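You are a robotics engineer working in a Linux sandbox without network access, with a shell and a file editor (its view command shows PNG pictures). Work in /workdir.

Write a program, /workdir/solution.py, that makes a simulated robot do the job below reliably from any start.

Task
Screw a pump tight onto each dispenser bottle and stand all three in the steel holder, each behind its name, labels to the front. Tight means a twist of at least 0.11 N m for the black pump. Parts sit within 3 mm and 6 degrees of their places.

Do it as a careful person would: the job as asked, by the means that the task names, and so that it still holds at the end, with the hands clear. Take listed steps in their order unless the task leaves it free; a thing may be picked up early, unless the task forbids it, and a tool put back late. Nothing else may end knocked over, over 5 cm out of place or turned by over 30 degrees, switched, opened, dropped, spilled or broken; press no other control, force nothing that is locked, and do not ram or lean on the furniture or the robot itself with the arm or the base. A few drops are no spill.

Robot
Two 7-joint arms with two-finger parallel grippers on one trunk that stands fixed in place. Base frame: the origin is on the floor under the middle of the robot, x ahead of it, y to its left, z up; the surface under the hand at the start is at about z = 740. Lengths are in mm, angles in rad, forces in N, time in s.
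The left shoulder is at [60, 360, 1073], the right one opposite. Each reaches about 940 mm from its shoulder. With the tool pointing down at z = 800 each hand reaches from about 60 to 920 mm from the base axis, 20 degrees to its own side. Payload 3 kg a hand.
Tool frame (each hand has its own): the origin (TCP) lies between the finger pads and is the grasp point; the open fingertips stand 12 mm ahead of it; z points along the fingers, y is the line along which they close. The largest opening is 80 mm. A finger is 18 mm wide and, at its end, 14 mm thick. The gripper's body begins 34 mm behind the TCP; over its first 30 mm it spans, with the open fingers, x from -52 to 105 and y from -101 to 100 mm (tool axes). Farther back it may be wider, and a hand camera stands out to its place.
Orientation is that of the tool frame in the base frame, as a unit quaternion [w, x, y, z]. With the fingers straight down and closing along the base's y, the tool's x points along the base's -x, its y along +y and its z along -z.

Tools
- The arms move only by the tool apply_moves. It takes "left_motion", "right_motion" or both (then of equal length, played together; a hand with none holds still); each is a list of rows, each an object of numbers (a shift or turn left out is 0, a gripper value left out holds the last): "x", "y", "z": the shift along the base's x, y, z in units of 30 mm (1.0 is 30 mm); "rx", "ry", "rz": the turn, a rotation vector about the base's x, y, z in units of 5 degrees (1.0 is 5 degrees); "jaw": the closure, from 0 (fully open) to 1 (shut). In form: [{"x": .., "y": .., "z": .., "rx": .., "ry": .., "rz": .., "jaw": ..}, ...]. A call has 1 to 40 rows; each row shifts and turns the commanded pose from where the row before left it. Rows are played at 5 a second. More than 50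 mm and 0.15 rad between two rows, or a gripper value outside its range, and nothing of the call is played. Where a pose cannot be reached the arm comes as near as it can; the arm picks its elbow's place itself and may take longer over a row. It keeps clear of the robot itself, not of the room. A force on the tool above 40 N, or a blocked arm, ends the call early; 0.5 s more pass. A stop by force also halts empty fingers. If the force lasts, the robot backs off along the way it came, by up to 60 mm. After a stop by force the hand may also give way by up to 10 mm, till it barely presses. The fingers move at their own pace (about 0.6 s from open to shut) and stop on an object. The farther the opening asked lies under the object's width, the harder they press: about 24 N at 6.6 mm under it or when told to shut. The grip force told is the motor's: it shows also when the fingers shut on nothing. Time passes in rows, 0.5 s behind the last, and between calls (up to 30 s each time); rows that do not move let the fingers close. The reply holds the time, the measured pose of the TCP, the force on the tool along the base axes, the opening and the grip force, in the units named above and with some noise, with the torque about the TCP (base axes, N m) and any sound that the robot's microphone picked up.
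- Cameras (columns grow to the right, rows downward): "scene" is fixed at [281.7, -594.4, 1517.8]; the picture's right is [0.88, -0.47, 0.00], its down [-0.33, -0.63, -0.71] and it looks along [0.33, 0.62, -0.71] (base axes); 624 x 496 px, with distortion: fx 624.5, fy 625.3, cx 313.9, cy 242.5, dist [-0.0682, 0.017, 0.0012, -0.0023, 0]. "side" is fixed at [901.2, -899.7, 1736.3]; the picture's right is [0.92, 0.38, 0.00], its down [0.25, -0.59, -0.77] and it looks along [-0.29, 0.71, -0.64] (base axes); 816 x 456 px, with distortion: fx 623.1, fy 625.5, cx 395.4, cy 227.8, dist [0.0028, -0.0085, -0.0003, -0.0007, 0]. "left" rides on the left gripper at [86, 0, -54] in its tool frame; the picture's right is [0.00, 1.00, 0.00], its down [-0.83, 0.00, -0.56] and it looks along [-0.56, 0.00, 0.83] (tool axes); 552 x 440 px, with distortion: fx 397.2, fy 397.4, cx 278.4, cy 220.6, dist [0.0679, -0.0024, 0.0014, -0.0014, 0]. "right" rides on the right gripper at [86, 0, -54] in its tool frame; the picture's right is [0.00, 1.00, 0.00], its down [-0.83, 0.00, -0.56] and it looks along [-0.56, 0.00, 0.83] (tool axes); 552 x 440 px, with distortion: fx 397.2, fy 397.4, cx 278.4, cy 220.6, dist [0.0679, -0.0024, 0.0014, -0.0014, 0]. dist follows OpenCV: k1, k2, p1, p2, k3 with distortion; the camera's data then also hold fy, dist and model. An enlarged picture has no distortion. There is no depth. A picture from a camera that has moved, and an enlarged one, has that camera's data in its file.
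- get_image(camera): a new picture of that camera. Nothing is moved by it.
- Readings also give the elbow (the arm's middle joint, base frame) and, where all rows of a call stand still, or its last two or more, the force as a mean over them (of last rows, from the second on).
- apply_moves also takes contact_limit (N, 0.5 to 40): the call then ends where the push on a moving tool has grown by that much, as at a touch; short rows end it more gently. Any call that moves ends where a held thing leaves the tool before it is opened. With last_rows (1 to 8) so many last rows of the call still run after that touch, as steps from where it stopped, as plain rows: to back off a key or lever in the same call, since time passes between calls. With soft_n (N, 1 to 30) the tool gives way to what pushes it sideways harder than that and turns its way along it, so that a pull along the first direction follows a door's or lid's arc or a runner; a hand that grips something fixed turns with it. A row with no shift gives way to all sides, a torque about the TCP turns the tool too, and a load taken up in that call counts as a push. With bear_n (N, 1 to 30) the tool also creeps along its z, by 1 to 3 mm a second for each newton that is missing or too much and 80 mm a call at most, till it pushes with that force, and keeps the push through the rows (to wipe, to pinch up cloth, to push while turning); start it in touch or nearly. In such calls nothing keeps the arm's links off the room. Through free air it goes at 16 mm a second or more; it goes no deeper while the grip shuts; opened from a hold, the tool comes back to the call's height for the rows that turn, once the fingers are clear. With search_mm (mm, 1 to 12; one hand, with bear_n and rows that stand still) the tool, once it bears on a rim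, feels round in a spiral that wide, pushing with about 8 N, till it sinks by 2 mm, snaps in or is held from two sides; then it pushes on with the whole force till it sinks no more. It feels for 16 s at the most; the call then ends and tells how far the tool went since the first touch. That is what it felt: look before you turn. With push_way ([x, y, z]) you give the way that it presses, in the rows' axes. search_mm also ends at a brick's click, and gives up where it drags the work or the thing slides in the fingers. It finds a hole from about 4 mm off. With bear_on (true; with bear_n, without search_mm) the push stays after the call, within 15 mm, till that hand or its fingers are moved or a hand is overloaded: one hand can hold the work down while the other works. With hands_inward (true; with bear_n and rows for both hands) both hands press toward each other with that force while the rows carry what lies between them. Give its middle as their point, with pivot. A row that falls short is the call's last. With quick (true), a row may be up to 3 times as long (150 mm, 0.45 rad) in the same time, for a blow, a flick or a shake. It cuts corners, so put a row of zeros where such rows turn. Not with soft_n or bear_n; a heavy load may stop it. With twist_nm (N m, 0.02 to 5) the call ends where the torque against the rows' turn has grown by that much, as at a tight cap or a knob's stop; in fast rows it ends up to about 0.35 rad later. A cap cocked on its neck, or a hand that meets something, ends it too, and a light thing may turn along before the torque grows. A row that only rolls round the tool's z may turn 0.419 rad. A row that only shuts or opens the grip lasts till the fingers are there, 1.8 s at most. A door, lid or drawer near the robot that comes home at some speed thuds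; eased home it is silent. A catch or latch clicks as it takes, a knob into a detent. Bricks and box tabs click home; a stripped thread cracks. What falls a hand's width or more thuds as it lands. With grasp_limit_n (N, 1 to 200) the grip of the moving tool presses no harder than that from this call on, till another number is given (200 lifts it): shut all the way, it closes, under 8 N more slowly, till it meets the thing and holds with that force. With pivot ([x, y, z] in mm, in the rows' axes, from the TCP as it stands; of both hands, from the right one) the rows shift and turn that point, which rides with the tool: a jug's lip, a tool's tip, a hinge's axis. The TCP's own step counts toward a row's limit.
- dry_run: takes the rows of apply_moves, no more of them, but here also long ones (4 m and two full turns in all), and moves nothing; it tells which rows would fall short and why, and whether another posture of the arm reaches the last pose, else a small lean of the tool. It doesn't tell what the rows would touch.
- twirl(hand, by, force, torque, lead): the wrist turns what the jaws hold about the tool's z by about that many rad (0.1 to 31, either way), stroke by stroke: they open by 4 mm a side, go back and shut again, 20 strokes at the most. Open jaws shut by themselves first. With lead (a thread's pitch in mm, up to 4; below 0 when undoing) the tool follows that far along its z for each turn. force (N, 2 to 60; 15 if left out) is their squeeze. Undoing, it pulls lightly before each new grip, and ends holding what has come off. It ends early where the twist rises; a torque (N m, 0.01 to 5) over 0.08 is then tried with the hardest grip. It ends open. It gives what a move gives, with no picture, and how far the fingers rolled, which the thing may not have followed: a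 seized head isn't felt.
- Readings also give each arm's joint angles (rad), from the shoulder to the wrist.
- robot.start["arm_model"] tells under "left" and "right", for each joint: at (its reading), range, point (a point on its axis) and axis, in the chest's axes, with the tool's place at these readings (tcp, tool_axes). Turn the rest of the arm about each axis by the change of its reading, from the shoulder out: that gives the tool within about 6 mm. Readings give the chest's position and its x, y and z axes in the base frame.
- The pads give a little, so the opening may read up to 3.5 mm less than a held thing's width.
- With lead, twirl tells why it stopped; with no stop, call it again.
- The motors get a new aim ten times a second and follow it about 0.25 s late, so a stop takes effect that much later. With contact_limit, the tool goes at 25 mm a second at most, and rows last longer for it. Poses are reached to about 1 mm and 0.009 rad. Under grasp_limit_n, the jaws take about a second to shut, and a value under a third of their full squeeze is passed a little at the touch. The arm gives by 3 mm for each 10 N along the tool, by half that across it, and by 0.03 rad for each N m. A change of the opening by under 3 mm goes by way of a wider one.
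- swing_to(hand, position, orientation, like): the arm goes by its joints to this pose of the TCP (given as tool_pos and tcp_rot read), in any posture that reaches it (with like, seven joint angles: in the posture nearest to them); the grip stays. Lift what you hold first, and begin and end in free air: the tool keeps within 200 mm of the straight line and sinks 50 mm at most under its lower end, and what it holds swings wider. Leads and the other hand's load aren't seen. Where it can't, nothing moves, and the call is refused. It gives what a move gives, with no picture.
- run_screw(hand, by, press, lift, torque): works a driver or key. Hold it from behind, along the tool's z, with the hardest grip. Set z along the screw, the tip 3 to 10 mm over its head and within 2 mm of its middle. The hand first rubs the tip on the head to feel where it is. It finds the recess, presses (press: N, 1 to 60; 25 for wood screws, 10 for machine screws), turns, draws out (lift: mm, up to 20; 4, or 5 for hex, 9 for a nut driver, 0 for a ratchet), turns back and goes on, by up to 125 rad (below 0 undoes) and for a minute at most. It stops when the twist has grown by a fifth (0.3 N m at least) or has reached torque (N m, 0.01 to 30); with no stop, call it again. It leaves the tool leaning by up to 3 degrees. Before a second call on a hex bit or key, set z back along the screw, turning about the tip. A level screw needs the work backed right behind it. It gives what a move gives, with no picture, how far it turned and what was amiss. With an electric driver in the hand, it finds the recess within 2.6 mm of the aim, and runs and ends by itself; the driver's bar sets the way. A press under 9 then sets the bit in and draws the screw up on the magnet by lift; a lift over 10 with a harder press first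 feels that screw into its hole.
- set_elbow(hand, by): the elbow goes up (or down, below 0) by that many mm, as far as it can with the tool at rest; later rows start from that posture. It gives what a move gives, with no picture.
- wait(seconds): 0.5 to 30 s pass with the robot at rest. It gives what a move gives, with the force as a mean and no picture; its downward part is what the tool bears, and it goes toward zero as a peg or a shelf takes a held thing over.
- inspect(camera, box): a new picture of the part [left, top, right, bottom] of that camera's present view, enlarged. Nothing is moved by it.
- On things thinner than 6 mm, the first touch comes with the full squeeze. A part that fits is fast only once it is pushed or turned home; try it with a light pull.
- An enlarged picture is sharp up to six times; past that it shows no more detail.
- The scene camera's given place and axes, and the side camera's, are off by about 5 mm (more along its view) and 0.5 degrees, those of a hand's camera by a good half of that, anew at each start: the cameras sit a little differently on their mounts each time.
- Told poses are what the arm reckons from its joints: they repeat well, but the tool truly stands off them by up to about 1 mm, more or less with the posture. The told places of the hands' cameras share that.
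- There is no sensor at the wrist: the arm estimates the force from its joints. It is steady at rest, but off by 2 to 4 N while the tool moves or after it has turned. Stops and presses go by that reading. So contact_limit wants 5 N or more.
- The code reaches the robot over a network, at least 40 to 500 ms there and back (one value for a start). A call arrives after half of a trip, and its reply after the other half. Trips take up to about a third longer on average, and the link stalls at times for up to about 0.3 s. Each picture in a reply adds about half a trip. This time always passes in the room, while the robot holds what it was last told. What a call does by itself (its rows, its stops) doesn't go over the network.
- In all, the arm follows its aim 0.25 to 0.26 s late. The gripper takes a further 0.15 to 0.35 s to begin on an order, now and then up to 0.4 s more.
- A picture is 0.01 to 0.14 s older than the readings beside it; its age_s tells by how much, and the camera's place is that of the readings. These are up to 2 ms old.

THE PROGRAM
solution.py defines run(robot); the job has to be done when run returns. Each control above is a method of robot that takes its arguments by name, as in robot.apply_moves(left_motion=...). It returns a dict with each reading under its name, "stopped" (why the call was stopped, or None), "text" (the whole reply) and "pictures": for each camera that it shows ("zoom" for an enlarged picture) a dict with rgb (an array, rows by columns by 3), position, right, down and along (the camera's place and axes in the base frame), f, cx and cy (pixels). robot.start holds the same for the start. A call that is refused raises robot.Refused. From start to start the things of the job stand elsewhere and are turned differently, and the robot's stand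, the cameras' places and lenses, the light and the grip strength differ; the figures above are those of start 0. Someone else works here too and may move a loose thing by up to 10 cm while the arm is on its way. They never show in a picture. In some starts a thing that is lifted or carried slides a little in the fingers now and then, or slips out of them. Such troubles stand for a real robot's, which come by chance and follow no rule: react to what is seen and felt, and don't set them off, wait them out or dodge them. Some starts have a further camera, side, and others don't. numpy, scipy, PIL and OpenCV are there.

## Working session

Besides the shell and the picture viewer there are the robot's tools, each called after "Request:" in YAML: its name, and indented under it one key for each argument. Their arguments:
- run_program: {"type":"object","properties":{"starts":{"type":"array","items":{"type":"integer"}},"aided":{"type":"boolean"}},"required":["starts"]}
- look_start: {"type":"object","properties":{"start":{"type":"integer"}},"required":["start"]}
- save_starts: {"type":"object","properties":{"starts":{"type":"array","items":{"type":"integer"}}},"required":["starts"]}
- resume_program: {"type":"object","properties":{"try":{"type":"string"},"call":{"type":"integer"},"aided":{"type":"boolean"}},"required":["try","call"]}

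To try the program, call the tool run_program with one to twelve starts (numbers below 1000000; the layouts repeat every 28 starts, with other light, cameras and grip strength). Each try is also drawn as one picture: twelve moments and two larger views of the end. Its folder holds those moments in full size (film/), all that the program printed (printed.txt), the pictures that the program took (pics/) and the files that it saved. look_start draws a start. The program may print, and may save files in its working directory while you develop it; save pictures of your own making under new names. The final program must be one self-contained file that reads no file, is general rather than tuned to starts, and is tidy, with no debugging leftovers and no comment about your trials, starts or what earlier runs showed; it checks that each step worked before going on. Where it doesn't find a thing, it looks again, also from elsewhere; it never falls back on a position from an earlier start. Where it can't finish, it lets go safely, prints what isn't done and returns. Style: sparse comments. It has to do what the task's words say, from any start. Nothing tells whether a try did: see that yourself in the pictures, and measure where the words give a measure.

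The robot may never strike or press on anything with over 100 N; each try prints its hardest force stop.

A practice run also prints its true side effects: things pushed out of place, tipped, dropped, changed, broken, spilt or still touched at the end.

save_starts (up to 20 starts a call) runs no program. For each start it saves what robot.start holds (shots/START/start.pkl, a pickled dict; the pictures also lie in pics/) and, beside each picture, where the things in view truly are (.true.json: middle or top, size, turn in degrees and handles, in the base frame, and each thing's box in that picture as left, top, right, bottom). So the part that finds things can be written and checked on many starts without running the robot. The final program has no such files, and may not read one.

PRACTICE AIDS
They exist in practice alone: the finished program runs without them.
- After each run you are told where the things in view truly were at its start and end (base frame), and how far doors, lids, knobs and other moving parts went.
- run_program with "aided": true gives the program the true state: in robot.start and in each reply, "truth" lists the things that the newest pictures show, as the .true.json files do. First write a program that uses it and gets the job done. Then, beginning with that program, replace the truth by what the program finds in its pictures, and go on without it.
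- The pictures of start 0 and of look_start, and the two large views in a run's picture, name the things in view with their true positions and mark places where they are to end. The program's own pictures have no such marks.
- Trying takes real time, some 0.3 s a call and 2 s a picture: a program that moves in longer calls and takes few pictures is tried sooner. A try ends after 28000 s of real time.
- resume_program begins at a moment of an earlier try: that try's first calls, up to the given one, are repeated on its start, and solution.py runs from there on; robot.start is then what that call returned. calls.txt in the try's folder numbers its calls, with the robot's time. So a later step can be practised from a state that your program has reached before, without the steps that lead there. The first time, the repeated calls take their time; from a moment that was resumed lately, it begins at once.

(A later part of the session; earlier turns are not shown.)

```bash
cd /workdir && ls dev runs && wc -l dev/p*.py && cat dev/p1_core.py
```

```text
dev:
base0.py
dbg.py
e.py
e_collect.py
e_hold.py
g1.py
g2.py
g3.py
g4.py
g5.py
hand.py
lib.py
m.jpg
m0.jpg
m12.jpg
m24.jpg
mk.sh
mont.py
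p1_core.py
p2_shapes.py
p3_view.py
p4_find.py
p5_move.py
p6_job.py
trace.py
truth.py
two.sh

runs:
002_start1
004_start0
005_start20
006_start20
007_start20
008_start20
009_start20
010_start1
010_start20
010_start3
011_start0
012_start10
013_start10
014_start10
015_start10
016_start0
016_start13
016_start17
016_start2
016_start22
016_start23
016_start3
016_start4
016_start7
016_start9
017_start29
017_start30
017_start34
017_start35
017_start38
017_start39
017_start40
017_start43
017_start47
017_start49
017_start54
017_start55
018_start0
019_start0
  315 dev/p1_core.py
  131 dev/p2_shapes.py
  149 dev/p3_view.py
  256 dev/p4_find.py
  226 dev/p5_move.py
  307 dev/p6_job.py
 1384 total
"""Screws a pump onto each of three dispenser bottles and stands them in their holder.

Lengths are in mm and angles in rad; a pose is a 4 x 4 matrix in the base frame.
"""
import itertools

import cv2
import numpy as np
from scipy import ndimage
from scipy.spatial.transform import Rotation

TABLE = 740.0
DEG = np.pi / 180
X, Y, Z = np.eye(3)


class Trouble(Exception):
    """A step did not work; the job goes on from a fresh look."""


# ---------------------------------------------------------------- poses

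def unit(v):
    v = np.asarray(v, float)
    return v / np.maximum(np.linalg.norm(v, axis=-1, keepdims=True), 1e-9)


def wrap(angle):
    return (angle + np.pi) % (2 * np.pi) - np.pi


def bearing(v):
    return np.arctan2(v[1], v[0])


def heading(angle):
    return np.array([np.cos(angle), np.sin(angle), 0.0])


def pose(place=(0, 0, 0), axes=np.eye(3)):
    result = np.eye(4)
    result[:3, :3], result[:3, 3] = axes, place
    return result


def shift(x=0.0, y=0.0, z=0.0):
    return pose((x, y, z))


def turn(vector):
    return pose(axes=cv2.Rodrigues(np.asarray(vector, float))[0])


def upright(xy, z, yaw=0.0):
    return shift(xy[0], xy[1], z) @ turn(yaw * Z)


def inverse(t):
    return pose(-t[:3, :3].T @ t[:3, 3], t[:3, :3].T)


def apply(t, points):
    return np.asarray(points, float) @ t[:3, :3].T + t[:3, 3]


def raised(t, by):
    return shift(z=by) @ t


def at_height(t, z):
    return raised(t, z - t[2, 3])


def yaw_of(t):
    return bearing(t[:, 0])


def difference(a, b):
    """The shift and the rotation vector that lead from pose a to pose b."""
    return b[:3, 3] - a[:3, 3], Rotation.from_matrix(b[:3, :3] @ a[:3, :3].T).as_rotvec()


def nudged(t, step, spin):
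    return pose(t[:3, 3] + step, turn(spin)[:3, :3] @ t[:3, :3])


def apart(a, b):
    return float(np.linalg.norm(a[:2, 3] - b[:2, 3]))


def over(xy, z, yaw, lean=0.0):
    """A tool pose with the fingers down and the camera toward yaw; lean turns the fingers that way."""
    return upright(xy, z, yaw) @ turn(np.pi * X) @ turn(lean * Y)


# ---------------------------------------------------------------- arms

def box_points(xs, ys, zs, spacing=1e9):
    """Points on the surface of a box; by default its corners."""
    lines = [np.linspace(a, b, int((b - a) / spacing) + 2) for a, b in (xs, ys, zs)]
    grid = np.array(list(itertools.product(*lines)))
    return grid[((grid == grid.min(0)) | (grid == grid.max(0))).any(1)]


HAND_BODY = np.vstack([
    box_points((-20, 20), (-101, 101), (-110, -34), 18),
    box_points((-52, -30), (-16, 16), (-82, -46), 18),
    box_points((76, 110), (-13, 13), (-83, -49), 18),
    box_points((25, 76), (-6, 6), (-95, -70), 18),
])


def finger_points(opening):
    inner = opening / 2
    one = np.vstack([box_points((-9, 9), (inner, inner + 14), (-6, 12)),
                     box_points((-11, 11), (inner + 12, inner + 26), (-34, -22))])
    return np.vstack([one, one * (1, -1, 1)])


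class Arm:
    """Kinematics and outline of one arm, for many postures at a time."""

    def __init__(self, model, chest, side):
        self.home = np.array(model["at"])
        self.axes = unit(model["axis"]) @ chest[:3, :3].T
        self.points = apply(chest, model["point"])
        self.low, self.high = np.array(model["range"]).T
        tool_axes = Rotation.from_matrix(np.array(model["tool_axes"]).T).as_matrix()
        self.tool = chest @ pose(model["tcp"], tool_axes)
        self.shoulder, elbow, wrist = self.points[0], self.points[3], self.points[4]
        along = self.axes[4] * np.sign(self.axes[4] @ (wrist - elbow))
        inward = -side * self.axes[5] * np.sign(self.axes[5][1])
        behind = [apply(self.tool, (0, 0, -z)) for z in (130, 165, 207, 240)]
        self.balls = [(3, elbow, 80), (3, wrist - 290 * along, 62), (4, wrist - 220 * along, 58),
                      (4, wrist - 160 * along + 40 * inward, 52), (4, wrist - 100 * along + 75 * inward, 45),
                      (4, wrist - 50 * along + 85 * inward, 45), (4, wrist + 80 * inward, 56), (4, wrist, 58),
                      (5, (wrist + behind[2]) / 2, 54), (5, behind[0], 45), (5, behind[1], 45),
                      (5, behind[2], 47), (5, behind[3], 47),
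                      (6, apply(self.tool, (0, 68, -130)), 28), (6, apply(self.tool, (0, -68, -130)), 28)]

    def links(self, q):
        frames, total = [], np.eye(4)
        for axis, point, angle in zip(self.axes, self.points, (q - self.home).T):
            cross = np.cross(np.eye(3), axis)
            step = np.tile(np.eye(4), (len(q), 1, 1))
            step[:, :3, :3] += (np.sin(angle)[:, None, None] * cross
                                + (1 - np.cos(angle))[:, None, None] * (cross @ cross))
            step[:, :3, 3] = point - step[:, :3, :3] @ point
            total = total @ step
            frames.append(total)
        return frames

    def solve(self, goals, seeds, rounds=30):
        """Postures for the goals, and how far each stays from a joint's end (below 0: not reached)."""
        goals = np.asarray(goals).reshape(-1, 4, 4)
        q = np.broadcast_to(seeds, (len(goals), 7)).copy()
        miss = np.ones(len(goals))
        for _ in range(rounds):
            live = np.flatnonzero(miss > 5e-4)
            if not len(live):
                break
            frames = self.links(q[live])
            tool = frames[-1] @ self.tool
            spin = Rotation.from_matrix(goals[live, :3, :3] @ tool[:, :3, :3].transpose(0, 2, 1)).as_rotvec()
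            error = np.hstack([(goals[live, :3, 3] - tool[:, :3, 3]) / 400, spin])
            miss[live] = np.linalg.norm(error, axis=1)
            jacobian = np.empty((len(live), 6, 7))
            for j, frame in enumerate(frames):
                axis = frame[:, :3, :3] @ self.axes[j]
                lever = tool[:, :3, 3] - frame[:, :3, :3] @ self.points[j] - frame[:, :3, 3]
                jacobian[:, :3, j], jacobian[:, 3:, j] = np.cross(axis, lever) / 400, axis
            back = jacobian.transpose(0, 2, 1)
            step = (back @ np.linalg.solve(jacobian @ back + 1e-3 * np.eye(6), error[..., None]))[..., 0]
            step *= np.minimum(1, 0.3 / np.maximum(np.abs(step).max(1, keepdims=True), 1e-9))
            q[live] = np.clip(q[live] + step, self.low, self.high)
        # The elbow is stretched at 0.47 rad, well before its stop.
        slack = np.minimum(np.minimum(q - self.low, self.high - q).min(1), (q[:, 3] - 0.47) / 2.5)
        return q, np.where(miss < 3e-3, slack, -1.0)

    def natural(self, goals):
        """Like solve, beginning with the elbow up and the wrist unwound."""
        goals = np.asarray(goals).reshape(-1, 4, 4)
        out = goals[:, :3, 3] - 200 * goals[:, :3, 2] - self.shoulder
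        seeds = np.tile([0, 0.2, 0, 2.0, 0, 0.95, 0], (len(goals), 1))
        seeds[:, 0] = np.arctan2(out[:, 1], out[:, 0]) * np.sign(self.axes[0][2])
        middle = (self.low[6] + self.high[6]) / 2
        seeds[:, 6] = middle
        relative = (self.links(seeds)[-1] @ self.tool)[:, :3, :3].transpose(0, 2, 1) @ goals[:, :3, :3]
        roll = np.arctan2(relative[:, 1, 0] - relative[:, 0, 1], relative[:, 0, 0] + relative[:, 1, 1])
        seeds[:, 6] = np.clip(middle + roll * self.roll_sign, self.low[6], self.high[6])
        return self.solve(goals, seeds)

    @property
    def roll_sign(self):
        return np.sign(self.axes[6] @ self.tool[:3, 2])

    def outline(self, q, opening):
        """Centres (postures, points, 3) and radii of balls that cover forearm and hand."""
        frames = self.links(np.atleast_2d(q))
        tool = frames[-1] @ self.tool
        hand = np.vstack([HAND_BODY, finger_points(opening)])
        centres = [frames[j][:, None, :3, :3] @ c + frames[j][:, None, :3, 3] for j, c, _ in self.balls]
        centres.append(hand @ tool[:, :3, :3].transpose(0, 2, 1) + tool[:, None, :3, 3])
        return np.concatenate(centres, 1), np.r_[[r for _, _, r in self.balls], np.zeros(len(hand))]


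class Hand:
    """Moves one hand and takes its pictures."""

    def __init__(self, robot, name, readings):
        self.robot, self.name, self.readings = robot, name, readings
        self.side = 1 if name == "left" else -1
        chest = pose(readings["chest position"], np.array(readings["chest axes"]).T)
        self.arm = Arm(readings["arm_model"][name], chest, self.side)
        self.aim = self.pose
        self.load, self.grip = None, None
        self.mount, self.doubt = np.eye(4), 1.0
        self.first_view = View(robot.start["pictures"][name], self)

    def read(self, key):
        return np.array(self.readings[f"{self.name}_{key}"], float)

    @property
    def pose(self):
        return pose(self.read("tool_pos"), Rotation.from_quat(np.roll(self.read("tcp_rot"), -1)).as_matrix())

    @property
    def joints(self):
        return self.read("joint angles")

    @property
    def opening(self):
        return float(self.read("grip_width"))

    def play(self, rows, **options):
        """Plays the rows and returns why they were stopped, or None."""
        for first in range(0, len(rows), 40):
            reply = self.robot.apply_moves(**{f"{self.name}_motion": rows[first:first + 40]}, **options)
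            self.readings.update(reply)
            if reply["stopped"]:
                return reply["stopped"]
        return None

    @staticmethod
    def row(step, spin):
        return dict(zip(("x", "y", "z", "rx", "ry", "rz"), map(float, np.r_[step / 30, spin / (5 * DEG)])))

    def go(self, *goals, speed=200, **options):
        """Moves through the goals in straight lines and returns why it was stopped, or None."""
        rows = []
        for goal in goals:
            step, spin = difference(self.aim, goal)
            count = int(max(np.linalg.norm(step) / (0.2 * speed), np.linalg.norm(spin) / 0.145)) + 1
            rows += [self.row(step / count, spin / count)] * count
            self.aim = goal
        stopped = self.play(rows, **options)
        step, spin = difference(self.aim, self.pose)
        if stopped or np.linalg.norm(step) > 6 or np.linalg.norm(spin) > 3 * DEG:
            self.aim = self.pose
            return stopped or "it fell short"
        return None

    def move(self, *goals, **options):
        stopped = self.go(*goals, **options)
        if stopped:
            raise Trouble(f"the {self.name} hand did not get through: {stopped}")

    def settle(self, goal, within=0.3):
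        """Trims the aim until the measured place is the goal's."""
        for _ in range(4):
            step, spin = difference(self.pose, goal)
            if np.linalg.norm(step[:2]) < within and abs(step[2]) < 1:
                break
            self.move(nudged(self.aim, 0.7 * step, 0.5 * spin))

    def swing(self, goal, like):
        quaternion = np.roll(Rotation.from_matrix(goal[:3, :3]).as_quat(), 1)
        reply = self.robot.swing_to(hand=self.name, position=goal[:3, 3].tolist(),
                                    orientation=quaternion.tolist(), like=like.tolist())
        self.readings.update(reply)
        self.aim = self.pose
        if reply["stopped"]:
            raise Trouble(f"the {self.name} arm did not get through: {reply['stopped']}")

    def lower(self, goal, speed=25, limit=7):
        """Goes down to the goal or till something bears; returns the height that is left."""
        for _ in range(3):
            before = self.pose[2, 3]
            if not self.go(goal, speed=speed, contact_limit=limit):
                break
            if before - self.pose[2, 3] < 1.5:
                break
        return self.pose[2, 3] - goal[2, 3]

    def open(self, width=80):
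        self.load = None
        if abs(self.opening - width) > 1.5:
            self.play([{"jaw": 1 - width / 80}])

    def shut(self, force=200):
        self.play([{"jaw": 1.0}], grasp_limit_n=force)
        return self.opening


    def look(self, points=None):
        """A new view; with points, enlarged to the part of the picture that holds them."""
        if points is None:
            return View(self.robot.get_image(camera=self.name)["pictures"][self.name], self)
        whole = self.first_view
        seen = whole.project(apply(whole.tool @ inverse(self.pose), points))
        size = np.array(whole.image.shape[1::-1])
        half = size * np.clip((np.ptp(seen, axis=0) / size).max() / 2 + 0.04, 0.1, 0.5)
        middle = np.clip((seen.min(0) + seen.max(0)) / 2, half, size - half)
        box = np.r_[middle - half, middle + half].astype(int).tolist()
        return View(self.robot.inspect(camera=self.name, box=box)["pictures"]["zoom"], self)
```

```bash
cd /workdir && cat dev/p2_shapes.py dev/p3_view.py
```

```text
# ---------------------------------------------------------------- the parts
# Every part has z up and -y to its front (label, spout, names).  A pump's origin is the middle of
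# its collar's lower edge, any other part's the middle of its foot.

KINDS = ("shampoo", "conditioner", "shower gel")
BOTTLE_RADIUS, BOTTLE_HEIGHT = 26.0, 152.0
TUBE_LENGTH, PUMP_HEIGHT, COLLAR_RADIUS = 125.0, 44.0, 15.65
THREAD_START, THREAD_SEAT, THREAD_TURN = 143.3, 137.3, 4 * np.pi
HOLDER_HEIGHT, HOLDER_FLOOR, HOLDER_HOLES = 45.0, 2.0, (-82.0, 0.0, 82.0)
RACK_HEIGHT, RACK_HOLES = 135.0, (-65.0, 0.0, 65.0)
LEAFLET_SLOPE = 62 * DEG


def ring(radius, z=0.0, x=0.0, count=48):
    """Points and tangents of a level circle."""
    angle = np.arange(count) * 2 * np.pi / count
    out = np.column_stack([np.cos(angle), np.sin(angle), np.zeros(count)])
    return radius * out + (x, 0, z), np.cross(Z, out)


def line(a, b, spacing=5.0):
    a, b = np.array(a, float), np.array(b, float)
    points = np.linspace(a, b, int(np.linalg.norm(b - a) / spacing) + 2)[1:-1]
    return points, np.tile(unit(b - a), (len(points), 1))


def rectangle(x, y, z):
    corners = [(x, y, z), (-x, y, z), (-x, -y, z), (x, -y, z)]
    return [line(corners[i - 1], corners[i]) for i in range(4)]


def lathed(*profile):
    return np.vstack([ring(radius, z)[0] for radius, z in profile])


def rod(a, b, radius):
    """A round bar in the y-z plane."""
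    across = np.array([X, unit(np.cross(X, np.subtract(b, a)))])
    circle = ring(radius, count=16)[0][:, :2] @ across
    return np.vstack([circle + a, circle + b])


def solid(low, high, radius=0.0, x=(0, 0), y=(0, 0)):
    """An upright box, grown sideways by a radius."""
    return np.mean([x, y, (low, high)], 1), np.ptp([x, y, (low, high)], axis=1) / 2, radius


class Shape:
    """A part's convex pieces and curves, which pictures show, and the solids that it fills."""

    def __init__(self, pieces=(), curves=(), solids=(), black=(), spacing=2.5):
        self.pieces, self.solids, self.spacing = list(pieces), solids, spacing
        self.black = np.reshape(black, (-1, 3))
        self.points, self.tangents = (np.vstack([np.empty((0, 3))] + [c[i] for c in curves]) for i in (0, 1))
        self.corners = np.vstack([self.points, *self.pieces])

    def distance(self, points):
        nearest = np.inf
        for middle, half, radius in self.solids:
            out = np.abs(points - middle) - half
            aside = np.linalg.norm(np.maximum(out[..., :2], 0), axis=-1) + np.minimum(out[..., :2].max(-1), 0) - radius
            outside = np.hypot(np.maximum(aside, 0), np.maximum(out[..., 2], 0))
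            nearest = np.minimum(nearest, outside + np.minimum(np.maximum(aside, out[..., 2]), 0))
        return nearest

    def edges(self, view, place):
        """Points of the part that lie on edges in the view, and the edges' normals there."""
        hulls = []
        for piece in self.pieces:
            flat = view.project(apply(place, piece))
            order = cv2.convexHull(np.float32(flat), returnPoints=False)[:, 0]
            order = np.r_[order, order[0]]
            hulls.append((piece[order], flat[order], unit(np.diff(flat[order], axis=0))[:, ::-1] * (1, -1)))
        along = view.project(apply(place, self.points + self.tangents)) - view.project(apply(place, self.points))
        points, normals = [self.points], [unit(along)[:, ::-1] * (1, -1)]
        for corners, flat, outward in hulls:
            run = np.r_[0, np.cumsum(np.linalg.norm(np.diff(corners, axis=0), axis=1))]
            marks = np.arange(self.spacing / 2, run[-1], self.spacing)
            samples = np.column_stack([np.interp(marks, run, c) for c in corners.T])
            seen = view.project(apply(place, samples))
            free = np.ones(len(samples), bool)
            for _, other, away in hulls:
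                if other is not flat:
                    free &= (seen @ away.T - (other[:-1] * away).sum(1)).max(1) > 1.5
            points.append(samples[free])
            normals.append(outward[np.searchsorted(run, marks) - 1][free])
        return np.vstack(points), np.vstack(normals)


def pump_solids(z, play=0.0):
    return [solid(z, z + 20 + play, 16), solid(z, z + PUMP_HEIGHT + play, 12),
            solid(z + 30, z + 42 + play, 4, y=(-35, 0))]


BODY = lathed((23, 0), (25.2, 1.2), (26, 4), (26, 118), (24.8, 125), (23, 128), (20, 131), (13, 135.5))
NECK = lathed((12, 135), (11.7, BOTTLE_HEIGHT))
BODY_SOLIDS = [solid(0, 132, BOTTLE_RADIUS), solid(0, BOTTLE_HEIGHT, 12)]
COLLAR = lathed((COLLAR_RADIUS, 0), (COLLAR_RADIUS, 16.5), (14, 19))
STEM = lathed((6.5, 19), (6.5, 32))
HEAD = lathed((12.1, 32), (12.1, 42), (10, PUMP_HEIGHT))
SPOUT = [rod((0, -8, 38), (0, -30, 38), 3.55), rod((0, -30, 38), (0, -35.5, 33), 3.45)]
SPOUT_LINE = line((0, -16, 38), (0, -34, 38), 3)[0]
TOP = [COLLAR, STEM, HEAD, *SPOUT]
TUBE = [lathed((3, -TUBE_LENGTH), (3, -26)), lathed((3.3, -26), (7.5, -18), (7.5, 0))]
BLACK = np.vstack([ring(12.5, 14, count=12)[0], ring(8, 37, count=6)[0]])
LEAFLET_TOP = 300 * np.array([np.cos(LEAFLET_SLOPE), np.sin(LEAFLET_SLOPE)])

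BARE_BODY = Shape([BODY, NECK])
BOTTLE = Shape([BODY, NECK], [ring(9.4, BOTTLE_HEIGHT)], BODY_SOLIDS)
DISPENSER = Shape([BODY] + [piece + THREAD_SEAT * Z for piece in TOP], [], BODY_SOLIDS + pump_solids(THREAD_SEAT),
                  BLACK + THREAD_SEAT * Z, 2.0)
PUMP = Shape(TOP + TUBE, [], pump_solids(0) + [solid(-TUBE_LENGTH, 0, 3), solid(-25, 0, 7.5)], BLACK, 1.5)
PUMP_TOP = Shape(TOP, [], pump_solids(0), BLACK, 1.0)
HOLDER = Shape([], rectangle(128, 36, HOLDER_HEIGHT) + [ring(27, HOLDER_HEIGHT, x) for x in HOLDER_HOLES],
               [solid(0, HOLDER_HEIGHT, x=(-128, 128), y=(-36, 36))])
RACK = Shape([box_points((-105, 105), (-25, 25), (RACK_HEIGHT - 3, RACK_HEIGHT)), box_points((-105, 105), (-45, 45), (0, 4)),
              box_points((-105, -102), (-25, 25), (0, RACK_HEIGHT)), box_points((102, 105), (-25, 25), (0, RACK_HEIGHT))],
             [], [solid(0, RACK_HEIGHT, x=(-105, 105), y=(-25, 25)), solid(0, 4, x=(-105, 105), y=(-45, 45))], spacing=4)
# The leaflet's last solid is the wall behind it.
LEAFLET = Shape([], [line((-210, 0, 3), (210, 0, 3))] + [line((x, 0, 3), (x, *LEAFLET_TOP / 3)) for x in (-210, 210)],
                [solid(0, (k + 1) * LEAFLET_TOP[1] / 8, x=(-210, 210), y=(k * LEAFLET_TOP[0] / 8, 195)) for k in range(8)]
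                + [solid(0, 2000, x=(-900, 900), y=(200, 900))])
TABLE_EDGE = Shape([], [line((-350, 0, 0), (350, 0, 0))])

# Flat pieces of the parts, to search for.
MOUTH = Shape([], [ring(9.4, BOTTLE_HEIGHT)])
CROWN = Shape([HEAD + THREAD_SEAT * Z], black=ring(8, THREAD_SEAT + 40, count=6)[0])
FLAT_PUMP = Shape([COLLAR, HEAD, *TUBE], black=BLACK)
RACK_TOP = Shape([], rectangle(105, 25, RACK_HEIGHT) + [ring(8.5, RACK_HEIGHT, x, 24) for x in RACK_HOLES])
LEAFLET_FOOT = Shape([], [line((-210, 0, 3), (210, 0, 3))])

# ---------------------------------------------------------------- pictures

class View:
    """A picture from a hand's camera, with the fingers blanked out."""

    def __init__(self, picture, hand):
        self.hand, self.tool = hand, hand.pose
        self.focal = np.array([picture["f"], picture.get("fy", picture["f"])])
        self.centre = np.array([picture["cx"], picture["cy"]])
        self.lens = picture.get("dist", np.zeros(5))
        axes = np.column_stack([picture[key] for key in ("right", "down", "along")])
        self.told = pose(picture["position"], Rotation.from_matrix(axes).as_matrix())
        self.image = cv2.GaussianBlur(np.float32(picture["rgb"]), (0, 0), 0.8) + 6
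        self.blank(self.tool, np.split(finger_points(hand.opening), 2))

    def blank(self, place, pieces):
        hidden = np.zeros(self.image.shape[:2], np.uint8)
        for piece in pieces:
            grown = (piece[:, None] + box_points((-3, 3), (-3, 3), (-3, 3))).reshape(-1, 3)
            cv2.fillConvexPoly(hidden, cv2.convexHull(np.int32(self.project(apply(place, grown)))), 1)
        self.image[hidden > 0] = np.nan

    @property
    def camera(self):
        return self.told @ self.hand.mount

    def project(self, points, camera=None):
        local = apply(inverse(self.camera if camera is None else camera), points)
        flat = np.clip(local[..., :2] / np.maximum(local[..., 2:], 20), -20, 20)
        x, y = flat[..., 0], flat[..., 1]
        k1, k2, p1, p2, k3 = self.lens
        r2 = np.minimum(x * x + y * y, 1.2)
        gain = 1 + r2 * (k1 + r2 * (k2 + r2 * k3))
        bent = np.stack([x * gain + 2 * p1 * x * y + p2 * (r2 + 2 * x * x),
                         y * gain + 2 * p2 * x * y + p1 * (r2 + 2 * y * y)], -1)
        return bent * self.focal + self.centre

    def scale(self, point):
        """Pixels to the mm at a point."""
        return self.focal[0] / max(apply(inverse(self.camera), point)[2], 30)

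    def pixels(self, where):
        where = np.float32(where)
        found = cv2.remap(self.image, where.reshape(len(where), -1, 2), None, cv2.INTER_LINEAR,
                          borderMode=cv2.BORDER_CONSTANT, borderValue=(np.nan,) * 3)
        return found.reshape(*where.shape[:-1], 3)

    def colours(self, points):
        return self.pixels(self.project(points))

    def shows(self, shape, place):
        """The share of a part that lies in the picture."""
        return np.isfinite(self.colours(apply(place, shape.corners))).mean()

    def tints(self, points):
        """Colours as logarithms, with the table's taken out."""
        table = self.colours(box_points((420, 660), (-600, 600), (TABLE, TABLE), 20))
        table = table[np.isfinite(table[:, 0])]
        return np.log(self.colours(points) / np.nanmedian(table if len(table) > 40 else self.image[::9, 9], 0))

    def edges_near(self, where, normals, reach):
        """How far along each normal the likeliest edge lies, and how clear it is (0 to 1; nan: unseen)."""
        stride = max(0.5, reach / 16)
        steps = np.arange(-np.ceil(reach / stride) - 3, np.ceil(reach / stride) + 4) * stride
        across = where[:, None] + steps[:, None] * normals[:, None]
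        aside = 2 * normals[:, None, ::-1] * (1, -1)
        strips = [self.pixels(across + k * aside) for k in (-1, 0, 1)]
        colour = sum(strips) / 3
        level = colour[:, 1:-1].mean(2) + 25
        slope = np.linalg.norm(colour[:, 2:] - colour[:, :-2], axis=2) / (2 * min(stride, 1)) / level
        slant = np.linalg.norm(strips[2] - strips[0], axis=2)[:, 1:-1] / 4 / level
        before, middle, after = slope[:, :-2], slope[:, 1:-1], slope[:, 2:]
        clear = middle ** 2 / (middle ** 2 + 6 * slant[:, 1:-1] ** 2 + 0.018 ** 2)
        clear = np.where((middle >= before) & (middle > after), clear, 0)
        merit = clear * np.nan_to_num(middle) ** 0.3 * np.exp(-(steps[2:-2] / reach) ** 2)
        best = np.arange(len(where)), merit.argmax(1)
        bend = np.maximum(2 * middle[best] - before[best] - after[best], 1e-6)
        offset = steps[2:-2][best[1]] + stride * np.clip((after[best] - before[best]) / (2 * bend), -1, 1)
        return np.nan_to_num(offset), np.where(np.isnan(middle[:, middle.shape[1] // 2]), np.nan, clear[best])


def freedom(shifts=(), spins=()):
    """The ways a pose may change in a fit, each as long as it is likely to be."""
    return np.array([np.r_[s, 0, 0, 0] for s in shifts] + [np.r_[0, 0, 0, s] for s in spins])


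def resting_freedom(place):
    """That of a lying part, which may be propped up on something."""
    axis = place[:3, 2]
    return freedom((20 * X, 20 * Y, 3 * Z), (0.5 * Z, 0.3 * axis, 3 * DEG * np.cross(Z, axis)))


SLIDING = freedom((20 * X, 20 * Y))
STANDING = freedom((20 * X, 20 * Y), (0.5 * Z,))
MOUNTING = freedom(3 * np.eye(3), 0.3 * DEG * np.eye(3))


def fit(shape, place, views, free, reaches=(6, 4, 2.5, 1.5, 1), doubt=0.0, about=None):
    """Moves a part's pose until its edges lie on those of one hand's pictures.

    With a doubt (up to 1) the way that the camera sits on its mount is trued up as well.
    """
    hand = views[0].hand
    first_mount, about = hand.mount, place if about is None else about
    values = np.zeros(len(free) + 6 * bool(doubt))

    def unpack(v):
        mount = nudged(first_mount, *np.split(doubt * v[len(free):] @ MOUNTING, 2)) if doubt else first_mount
        return nudged(about, *np.split(v[:len(free)] @ free, 2)) @ inverse(about) @ place, mount

    def misses(v, matches):
        now, mount = unpack(v)
        return np.concatenate([((view.project(apply(now, points), view.told @ mount) - found) * normals).sum(1) / spread
                               for view, (points, normals, found, spread) in zip(views, matches)])

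    for reach in reaches:
        now, hand.mount = unpack(values)
        matches, weights = [], []
        for view in views:
            points, normals = shape.edges(view, now)
            where = view.project(apply(now, points))
            span = max(reach * view.scale(apply(now, shape.corners.mean(0))), 1.5)
            offset, clear = view.edges_near(where, normals, span)
            matches.append((points, normals, where + offset[:, None] * normals, 0.4 * span))
            weights.append(np.nan_to_num(clear))
        miss = misses(values, matches)
        slopes = np.column_stack([(misses(values + 1e-3 * e, matches) - miss) / 1e-3 for e in np.eye(len(values))])
        step = np.zeros(len(values))
        for _ in range(6):
            weight = np.concatenate(weights) / (1 + (miss + slopes @ step) ** 2) ** 1.5 / 4
            step = -np.linalg.solve(slopes.T * weight @ slopes + np.eye(len(values)), slopes.T * weight @ miss + values)
        values += step
    now, hand.mount = unpack(values)
    return now


def support(shape, place, views, within=1.0):
    """The share of a part's edges that the pictures show where they should be."""
    total, count, most = 0.0, 0, 1
    for view in views:
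        points, normals = shape.edges(view, place)
        span = max(within * view.scale(apply(place, shape.corners.mean(0))), 1.2)
        offset, clear = view.edges_near(view.project(apply(place, points)), normals, 2 * span)
        total += np.nansum(clear * (np.abs(offset) < span))
        count += np.isfinite(clear).sum()
        most = max(most, len(points))
    return total / max(count, 0.6 * most)
```

```bash
cd /workdir && cat dev/p4_find.py
```

```text
# ---------------------------------------------------------------- finding things

CELL = 2.5
GROUND = np.dstack(np.meshgrid(np.arange(100, 1050, CELL), np.arange(-720, 720, CELL), [0.0]))


class PlanView:
    @staticmethod
    def project(points):
        return points[:, :2]


def hues(tints):
    """For each tint, whether it is that of each of the KINDS: orange, cream, teal."""
    orange = tints[..., 0] - tints[..., 2] > 0.45
    teal = tints[..., 1] - tints[..., 0] > 0.17
    return np.stack([orange, ~orange & ~teal & (tints.max(-1) > -0.4), teal], -1)


def blackness(tints):
    return np.clip((-0.35 - tints.max(-1)) / 0.3, 0, 1) * ~hues(tints).any(-1)


def dark_share(points, views):
    dark = np.array([blackness(view.tints(points)) for view in views])
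    return np.nansum(dark, (0, -1)) / np.maximum(np.isfinite(dark).sum((0, -1)), 1)


def by_hand(views):
    return [[view for view in views if view.hand is hand] for hand in dict.fromkeys(view.hand for view in views)]


def features(views, z):
    """The way that edges run, and the blackness, as if all that is seen lay at one height."""
    total, seen = 0, 0
    for view in views:
        tints = view.tints(GROUND + z * Z)
        dy, dx = np.gradient(tints, axis=(0, 1))
        power = (dx * dx + dy * dy).sum(2) + 0.04 ** 2
        layer = np.dstack([(dx * dx - dy * dy).sum(2) / power, (2 * dx * dy).sum(2) / power, blackness(tints)])
        total, seen = total + np.nan_to_num(layer), seen + np.isfinite(layer)
    return cv2.GaussianBlur(np.float32(total / np.maximum(seen, 1)), (0, 0), 0.7)


def search(stencil, resting, views, region, yaws=(0,), count=8):
    """The likeliest poses of a part that rests that way, going by a flat piece of its outline."""
    points, normals = stencil.edges(PlanView, resting)
    points, black = apply(resting, points), apply(resting, stencil.black)
    half = int(np.linalg.norm(points[:, :2], axis=1).max() / CELL) + 2
    found = []
    for own in by_hand(views):
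        layer = np.pad(features(own, np.median(points[:, 2])), ((half, half), (half, half), (0, 0)))
        best, best_yaw = np.zeros((2, *GROUND.shape[:2]))
        for yaw in np.multiply(yaws, DEG):
            kernel = np.zeros((2 * half + 1, 2 * half + 1, 3), np.float32)
            angle = 2 * (bearing(normals.T) + yaw)
            for where, value in ((points, np.column_stack([np.cos(angle), np.sin(angle), 0 * angle])), (black, Z / 2)):
                cells = np.int32(apply(turn(yaw * Z), where) / CELL + half + 0.5)
                np.add.at(kernel, (cells[:, 1], cells[:, 0]), value / max(len(where), 1))
            score = cv2.matchTemplate(layer, kernel, cv2.TM_CCORR) * region
            best_yaw[score > best] = yaw
            best = np.maximum(best, score)
        peaks = (best == ndimage.maximum_filter(best, 17)) & (best > 0.08)
        ranked = sorted(zip(best[peaks], GROUND[peaks].tolist(), best_yaw[peaks]), reverse=True)
        found += [upright(xy, 0, yaw) @ resting for _, xy, yaw in ranked[:count]]
    return found


def spout_turned(place, views, height=0.0):
    """The pose, turned about its own axis until the spout lies on black."""
    turned = [place @ turn(angle * DEG * Z) for angle in range(0, 360, 4)]
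    spouts = np.array([apply(t, SPOUT_LINE + height * Z) for t in turned])
    dark = dark_share(spouts, views) * (spouts[:, -1, 2] > TABLE)
    return turned[ndimage.gaussian_filter1d(dark, 1.0, mode="wrap").argmax()]


def confirm(shape, guess, views):
    """How well the pictures bear out a part near the guess, and its pose."""
    results = [(0.0, guess)]
    for own in by_hand([view for view in views if view.shows(shape, guess) > 0.25]):
        place = guess
        if len(shape.black):
            place = spout_turned(fit(shape, place, own, SLIDING, (8, 5)), own, THREAD_SEAT * (shape is DISPENSER))
        place = fit(shape, place, own, STANDING if place[2, 2] > 0.8 else resting_freedom(place), (8, 5, 3, 2))
        scores = sorted([0, 0] + [support(shape, place, [view], 1.6) for view in own])
        score = 0.55 * scores[-1] + 0.35 * scores[-2] + 0.1 * scores[-3]
        if len(shape.black):
            score *= min(1, 1.6 * dark_share(apply(place, shape.black), own))
        results.append((score, place))
    return max(results, key=lambda result: result[0])


def ranked(shape, guesses, views):
    return sorted((confirm(shape, guess, views) for guess in guesses), key=lambda result: -result[0])


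def kind_of(place, views):
    body = apply(place, lathed((19, 20), (19, 120)))
    tints = np.vstack([view.tints(body) for view in views])
    orange, cream, teal = hues(tints).sum(0) / max(np.isfinite(tints[:, 0]).sum(), 1)
    shares = (orange, cream / 2, teal)
    return KINDS[np.argmax(shares)] if max(shares) > 0.15 else None


def read_label(place, views):
    """How far a bottle's label is turned from the front of its pose, by the ends of the printed name."""
    angles = np.arange(720) * DEG / 2
    out = np.column_stack([np.sin(angles), -np.cos(angles), 0 * angles])
    wall = apply(place, BOTTLE_RADIUS * out + np.arange(69, 92, 0.5)[:, None, None] * Z)
    ink, facing = [], []
    for view in views:
        grey = np.log(view.colours(wall).mean(2))
        paper = np.minimum(np.maximum.accumulate(grey), np.maximum.accumulate(grey[::-1])[::-1])
        ink.append((paper - grey).max(0))
        toward = out @ unit(apply(inverse(place), view.camera[:3, 3]) * (1, 1, 0))
        facing.append(np.where(np.isnan(ink[-1]), -1, toward))
    ink = np.nan_to_num(np.choose(np.argmax(facing, 0), ink))
    inked = ink > max(0.1, 0.45 * np.percentile(ink, 92))
    rough = bearing((inked @ np.cos(angles), inked @ np.sin(angles)))
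    spread = wrap(angles[inked] - rough)
    name = spread[np.abs(spread) < 66 * DEG]
    if len(name) < max(80, 0.9 * len(spread)) or not 98 * DEG < np.ptp(name) < 118 * DEG:
        raise Trouble("a label could not be read")
    return wrap(rough + (name.min() + name.max()) / 2)


def read_names(place, view):
    """The kinds that the coloured name plates on the holder's front ask for, or None."""
    shares = []
    for x in HOLDER_HOLES:
        tints = view.tints(apply(place, box_points((x - 32, x + 32), (-36.5, -36.5), (10, 33), 3)))
        shares.append(hues(tints).mean(0))
    order = max(itertools.permutations(range(3)), key=lambda kinds: np.prod(np.choose(kinds, np.transpose(shares))))
    return [KINDS[k] for k in order] if np.choose(order, np.transpose(shares)).min() > 0.3 else None


def lying(radius):
    return shift(z=TABLE + radius) @ turn(90 * DEG * Y)


ON_TABLE = shift(z=TABLE)


class Part:
    def __init__(self, shape, name):
        self.shape, self.name, self.place = shape, name, None
        self.label, self.turned, self.tight, self.checked = 0.0, 0.0, False, False

    @property
    def standing(self):
        return self.place[2, 2] > 0.8

    @property
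    def frame(self):
        """Its pose; if it lies, with its x axis down however it is rolled."""
        if self.standing:
            return self.place
        return self.place @ turn(bearing(-self.place[2]) * Z)

    def distance(self, points):
        return self.shape.distance(apply(inverse(self.place), points))


class Scene:
    """Where everything is, as last seen."""

    def __init__(self):
        self.holder, self.rack = Part(HOLDER, "holder"), Part(RACK, "rack")
        self.leaflet, self.edge = Part(LEAFLET, "leaflet"), Part(TABLE_EDGE, "table's edge")
        self.bottles, self.pumps, self.names = [Part(BOTTLE, kind) for kind in KINDS], [], None

    @property
    def parts(self):
        every = [self.holder, self.rack, self.leaflet, *self.bottles, *self.pumps]
        return [part for part in every if part.place is not None]

    def inside_edge(self, points):
        return apply(inverse(self.edge.place), points)[..., 1]

    def hole(self, bottle):
        return self.holder.place @ shift(HOLDER_HOLES[self.names.index(bottle.name)], 0, HOLDER_FLOOR)

    def hooks(self):
        return [self.rack.place @ shift(x, 0, RACK_HEIGHT) for x in RACK_HOLES]

    def free_spots(self, part, room):
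        """Places between the arms with so much bare table round them."""
        spots = box_points((300, 700), (-200, 330), (TABLE, TABLE), 28)[::2]
        gaps = [other.distance(spots + z * Z) for other in self.parts if other is not part for z in (2, 15, 170)]
        return spots[(np.min(gaps, 0) > room) & (self.inside_edge(spots) > room + 15)]

    @staticmethod
    def locate(part, stencil, views, region, yaws, sure, count=4):
        """Finds a part where it last was, or else anywhere in the region."""
        last = part.place
        results = [] if last is None else ranked(part.shape, [last @ shift(x) for x in HOLDER_HOLES], views)
        if not results or results[0][0] < sure:
            results += ranked(part.shape, search(stencil, ON_TABLE, views, region, yaws, count), views)
        score, place = max(results, key=lambda result: result[0], default=(0, None))
        if score < 0.35:
            raise Trouble(f"the {part.name} was not found")
        part.place = place @ turn(np.pi * Z) if last is not None and place[:3, 0] @ last[:3, 0] < 0 else place

    def update(self, views):
        """Finds everything in the views."""
        self.locate(self.holder, HOLDER, views, True, range(0, 180, 3), 0.6)
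        if self.leaflet.place is None:
            for own in by_hand(views):
                fit(HOLDER, self.holder.place, own, STANDING, (10, 8, 5, 3, 2, 1.5, 1), doubt=1.0)
            ahead = GROUND[..., 0] - self.holder.place[0, 3]
            self.locate(self.edge, TABLE_EDGE, views, (ahead < -40) & (abs(GROUND[..., 1]) < 50), range(-100, -79), 0)
            self.locate(self.leaflet, LEAFLET_FOOT, views, ahead > 40, range(-120, -59, 2), 0)
        region = (self.inside_edge(GROUND) > 0) & (self.leaflet.distance(GROUND + TABLE * Z) > 0)
        self.locate(self.rack, RACK_TOP, views, region & (self.inside_edge(GROUND) > 45), range(0, 180, 3), 0.7, 14)
        self.find_bottles(views, region)
        self.find_pumps(views, region)

    def find_bottles(self, views, region):
        guesses = (lambda: [bottle.place for bottle in self.bottles if bottle.place is not None],
                   lambda: search(MOUTH, ON_TABLE, views, region),
                   lambda: search(CROWN, ON_TABLE, views, region),
                   lambda: search(Shape([BODY, NECK]), lying(BOTTLE_RADIUS), views, region, range(0, 360, 6), 16))
        found = {}
        for guess in guesses:
            for score, place in ranked(BARE_BODY, guess(), views):
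                kind = kind_of(place, views) if score > 0.38 else None
                if kind and kind not in found and all(apart(place, other) > 30 for other in found.values()):
                    found[kind] = place
            if len(found) == len(KINDS):
                break
        for bottle in self.bottles:
            last, bottle.place = bottle.place, found.get(bottle.name)
            if bottle.place is not None:
                capped = bottle.tight or dark_share(apply(bottle.place, DISPENSER.black), views) > 0.45
                bottle.shape = DISPENSER if capped else BOTTLE
                bottle.place = confirm(bottle.shape, bottle.place, views)[1]
            bottle.checked = bottle.checked and bottle.place is not None and apart(bottle.place, last) < 8

    def find_pumps(self, views, region):
        wanted = sum(bottle.shape is BOTTLE for bottle in self.bottles)
        places = [place for score, place in ranked(PUMP_TOP, self.hooks(), views) if score > 0.25]
        guesses = (lambda: [pump.place for pump in self.pumps if not pump.standing],
                   lambda: search(FLAT_PUMP, lying(COLLAR_RADIUS), views, region, range(0, 360, 5)))
        for guess in guesses:
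            for score, place in ranked(PUMP, guess(), views) if len(places) < wanted else []:
                if score > 0.42 and len(places) < wanted and all(apart(place, other) > 25 for other in places):
                    places.append(place)
        self.pumps = [Part(PUMP, "pump") for _ in places]
        for pump, place in zip(self.pumps, places):
            pump.place = place

    def missing(self):
        lost = [f"the {bottle.name} bottle" for bottle in self.bottles if bottle.place is None]
        return lost + ["a pump"] * (sum(bottle.shape is BOTTLE for bottle in self.bottles) - len(self.pumps))
```

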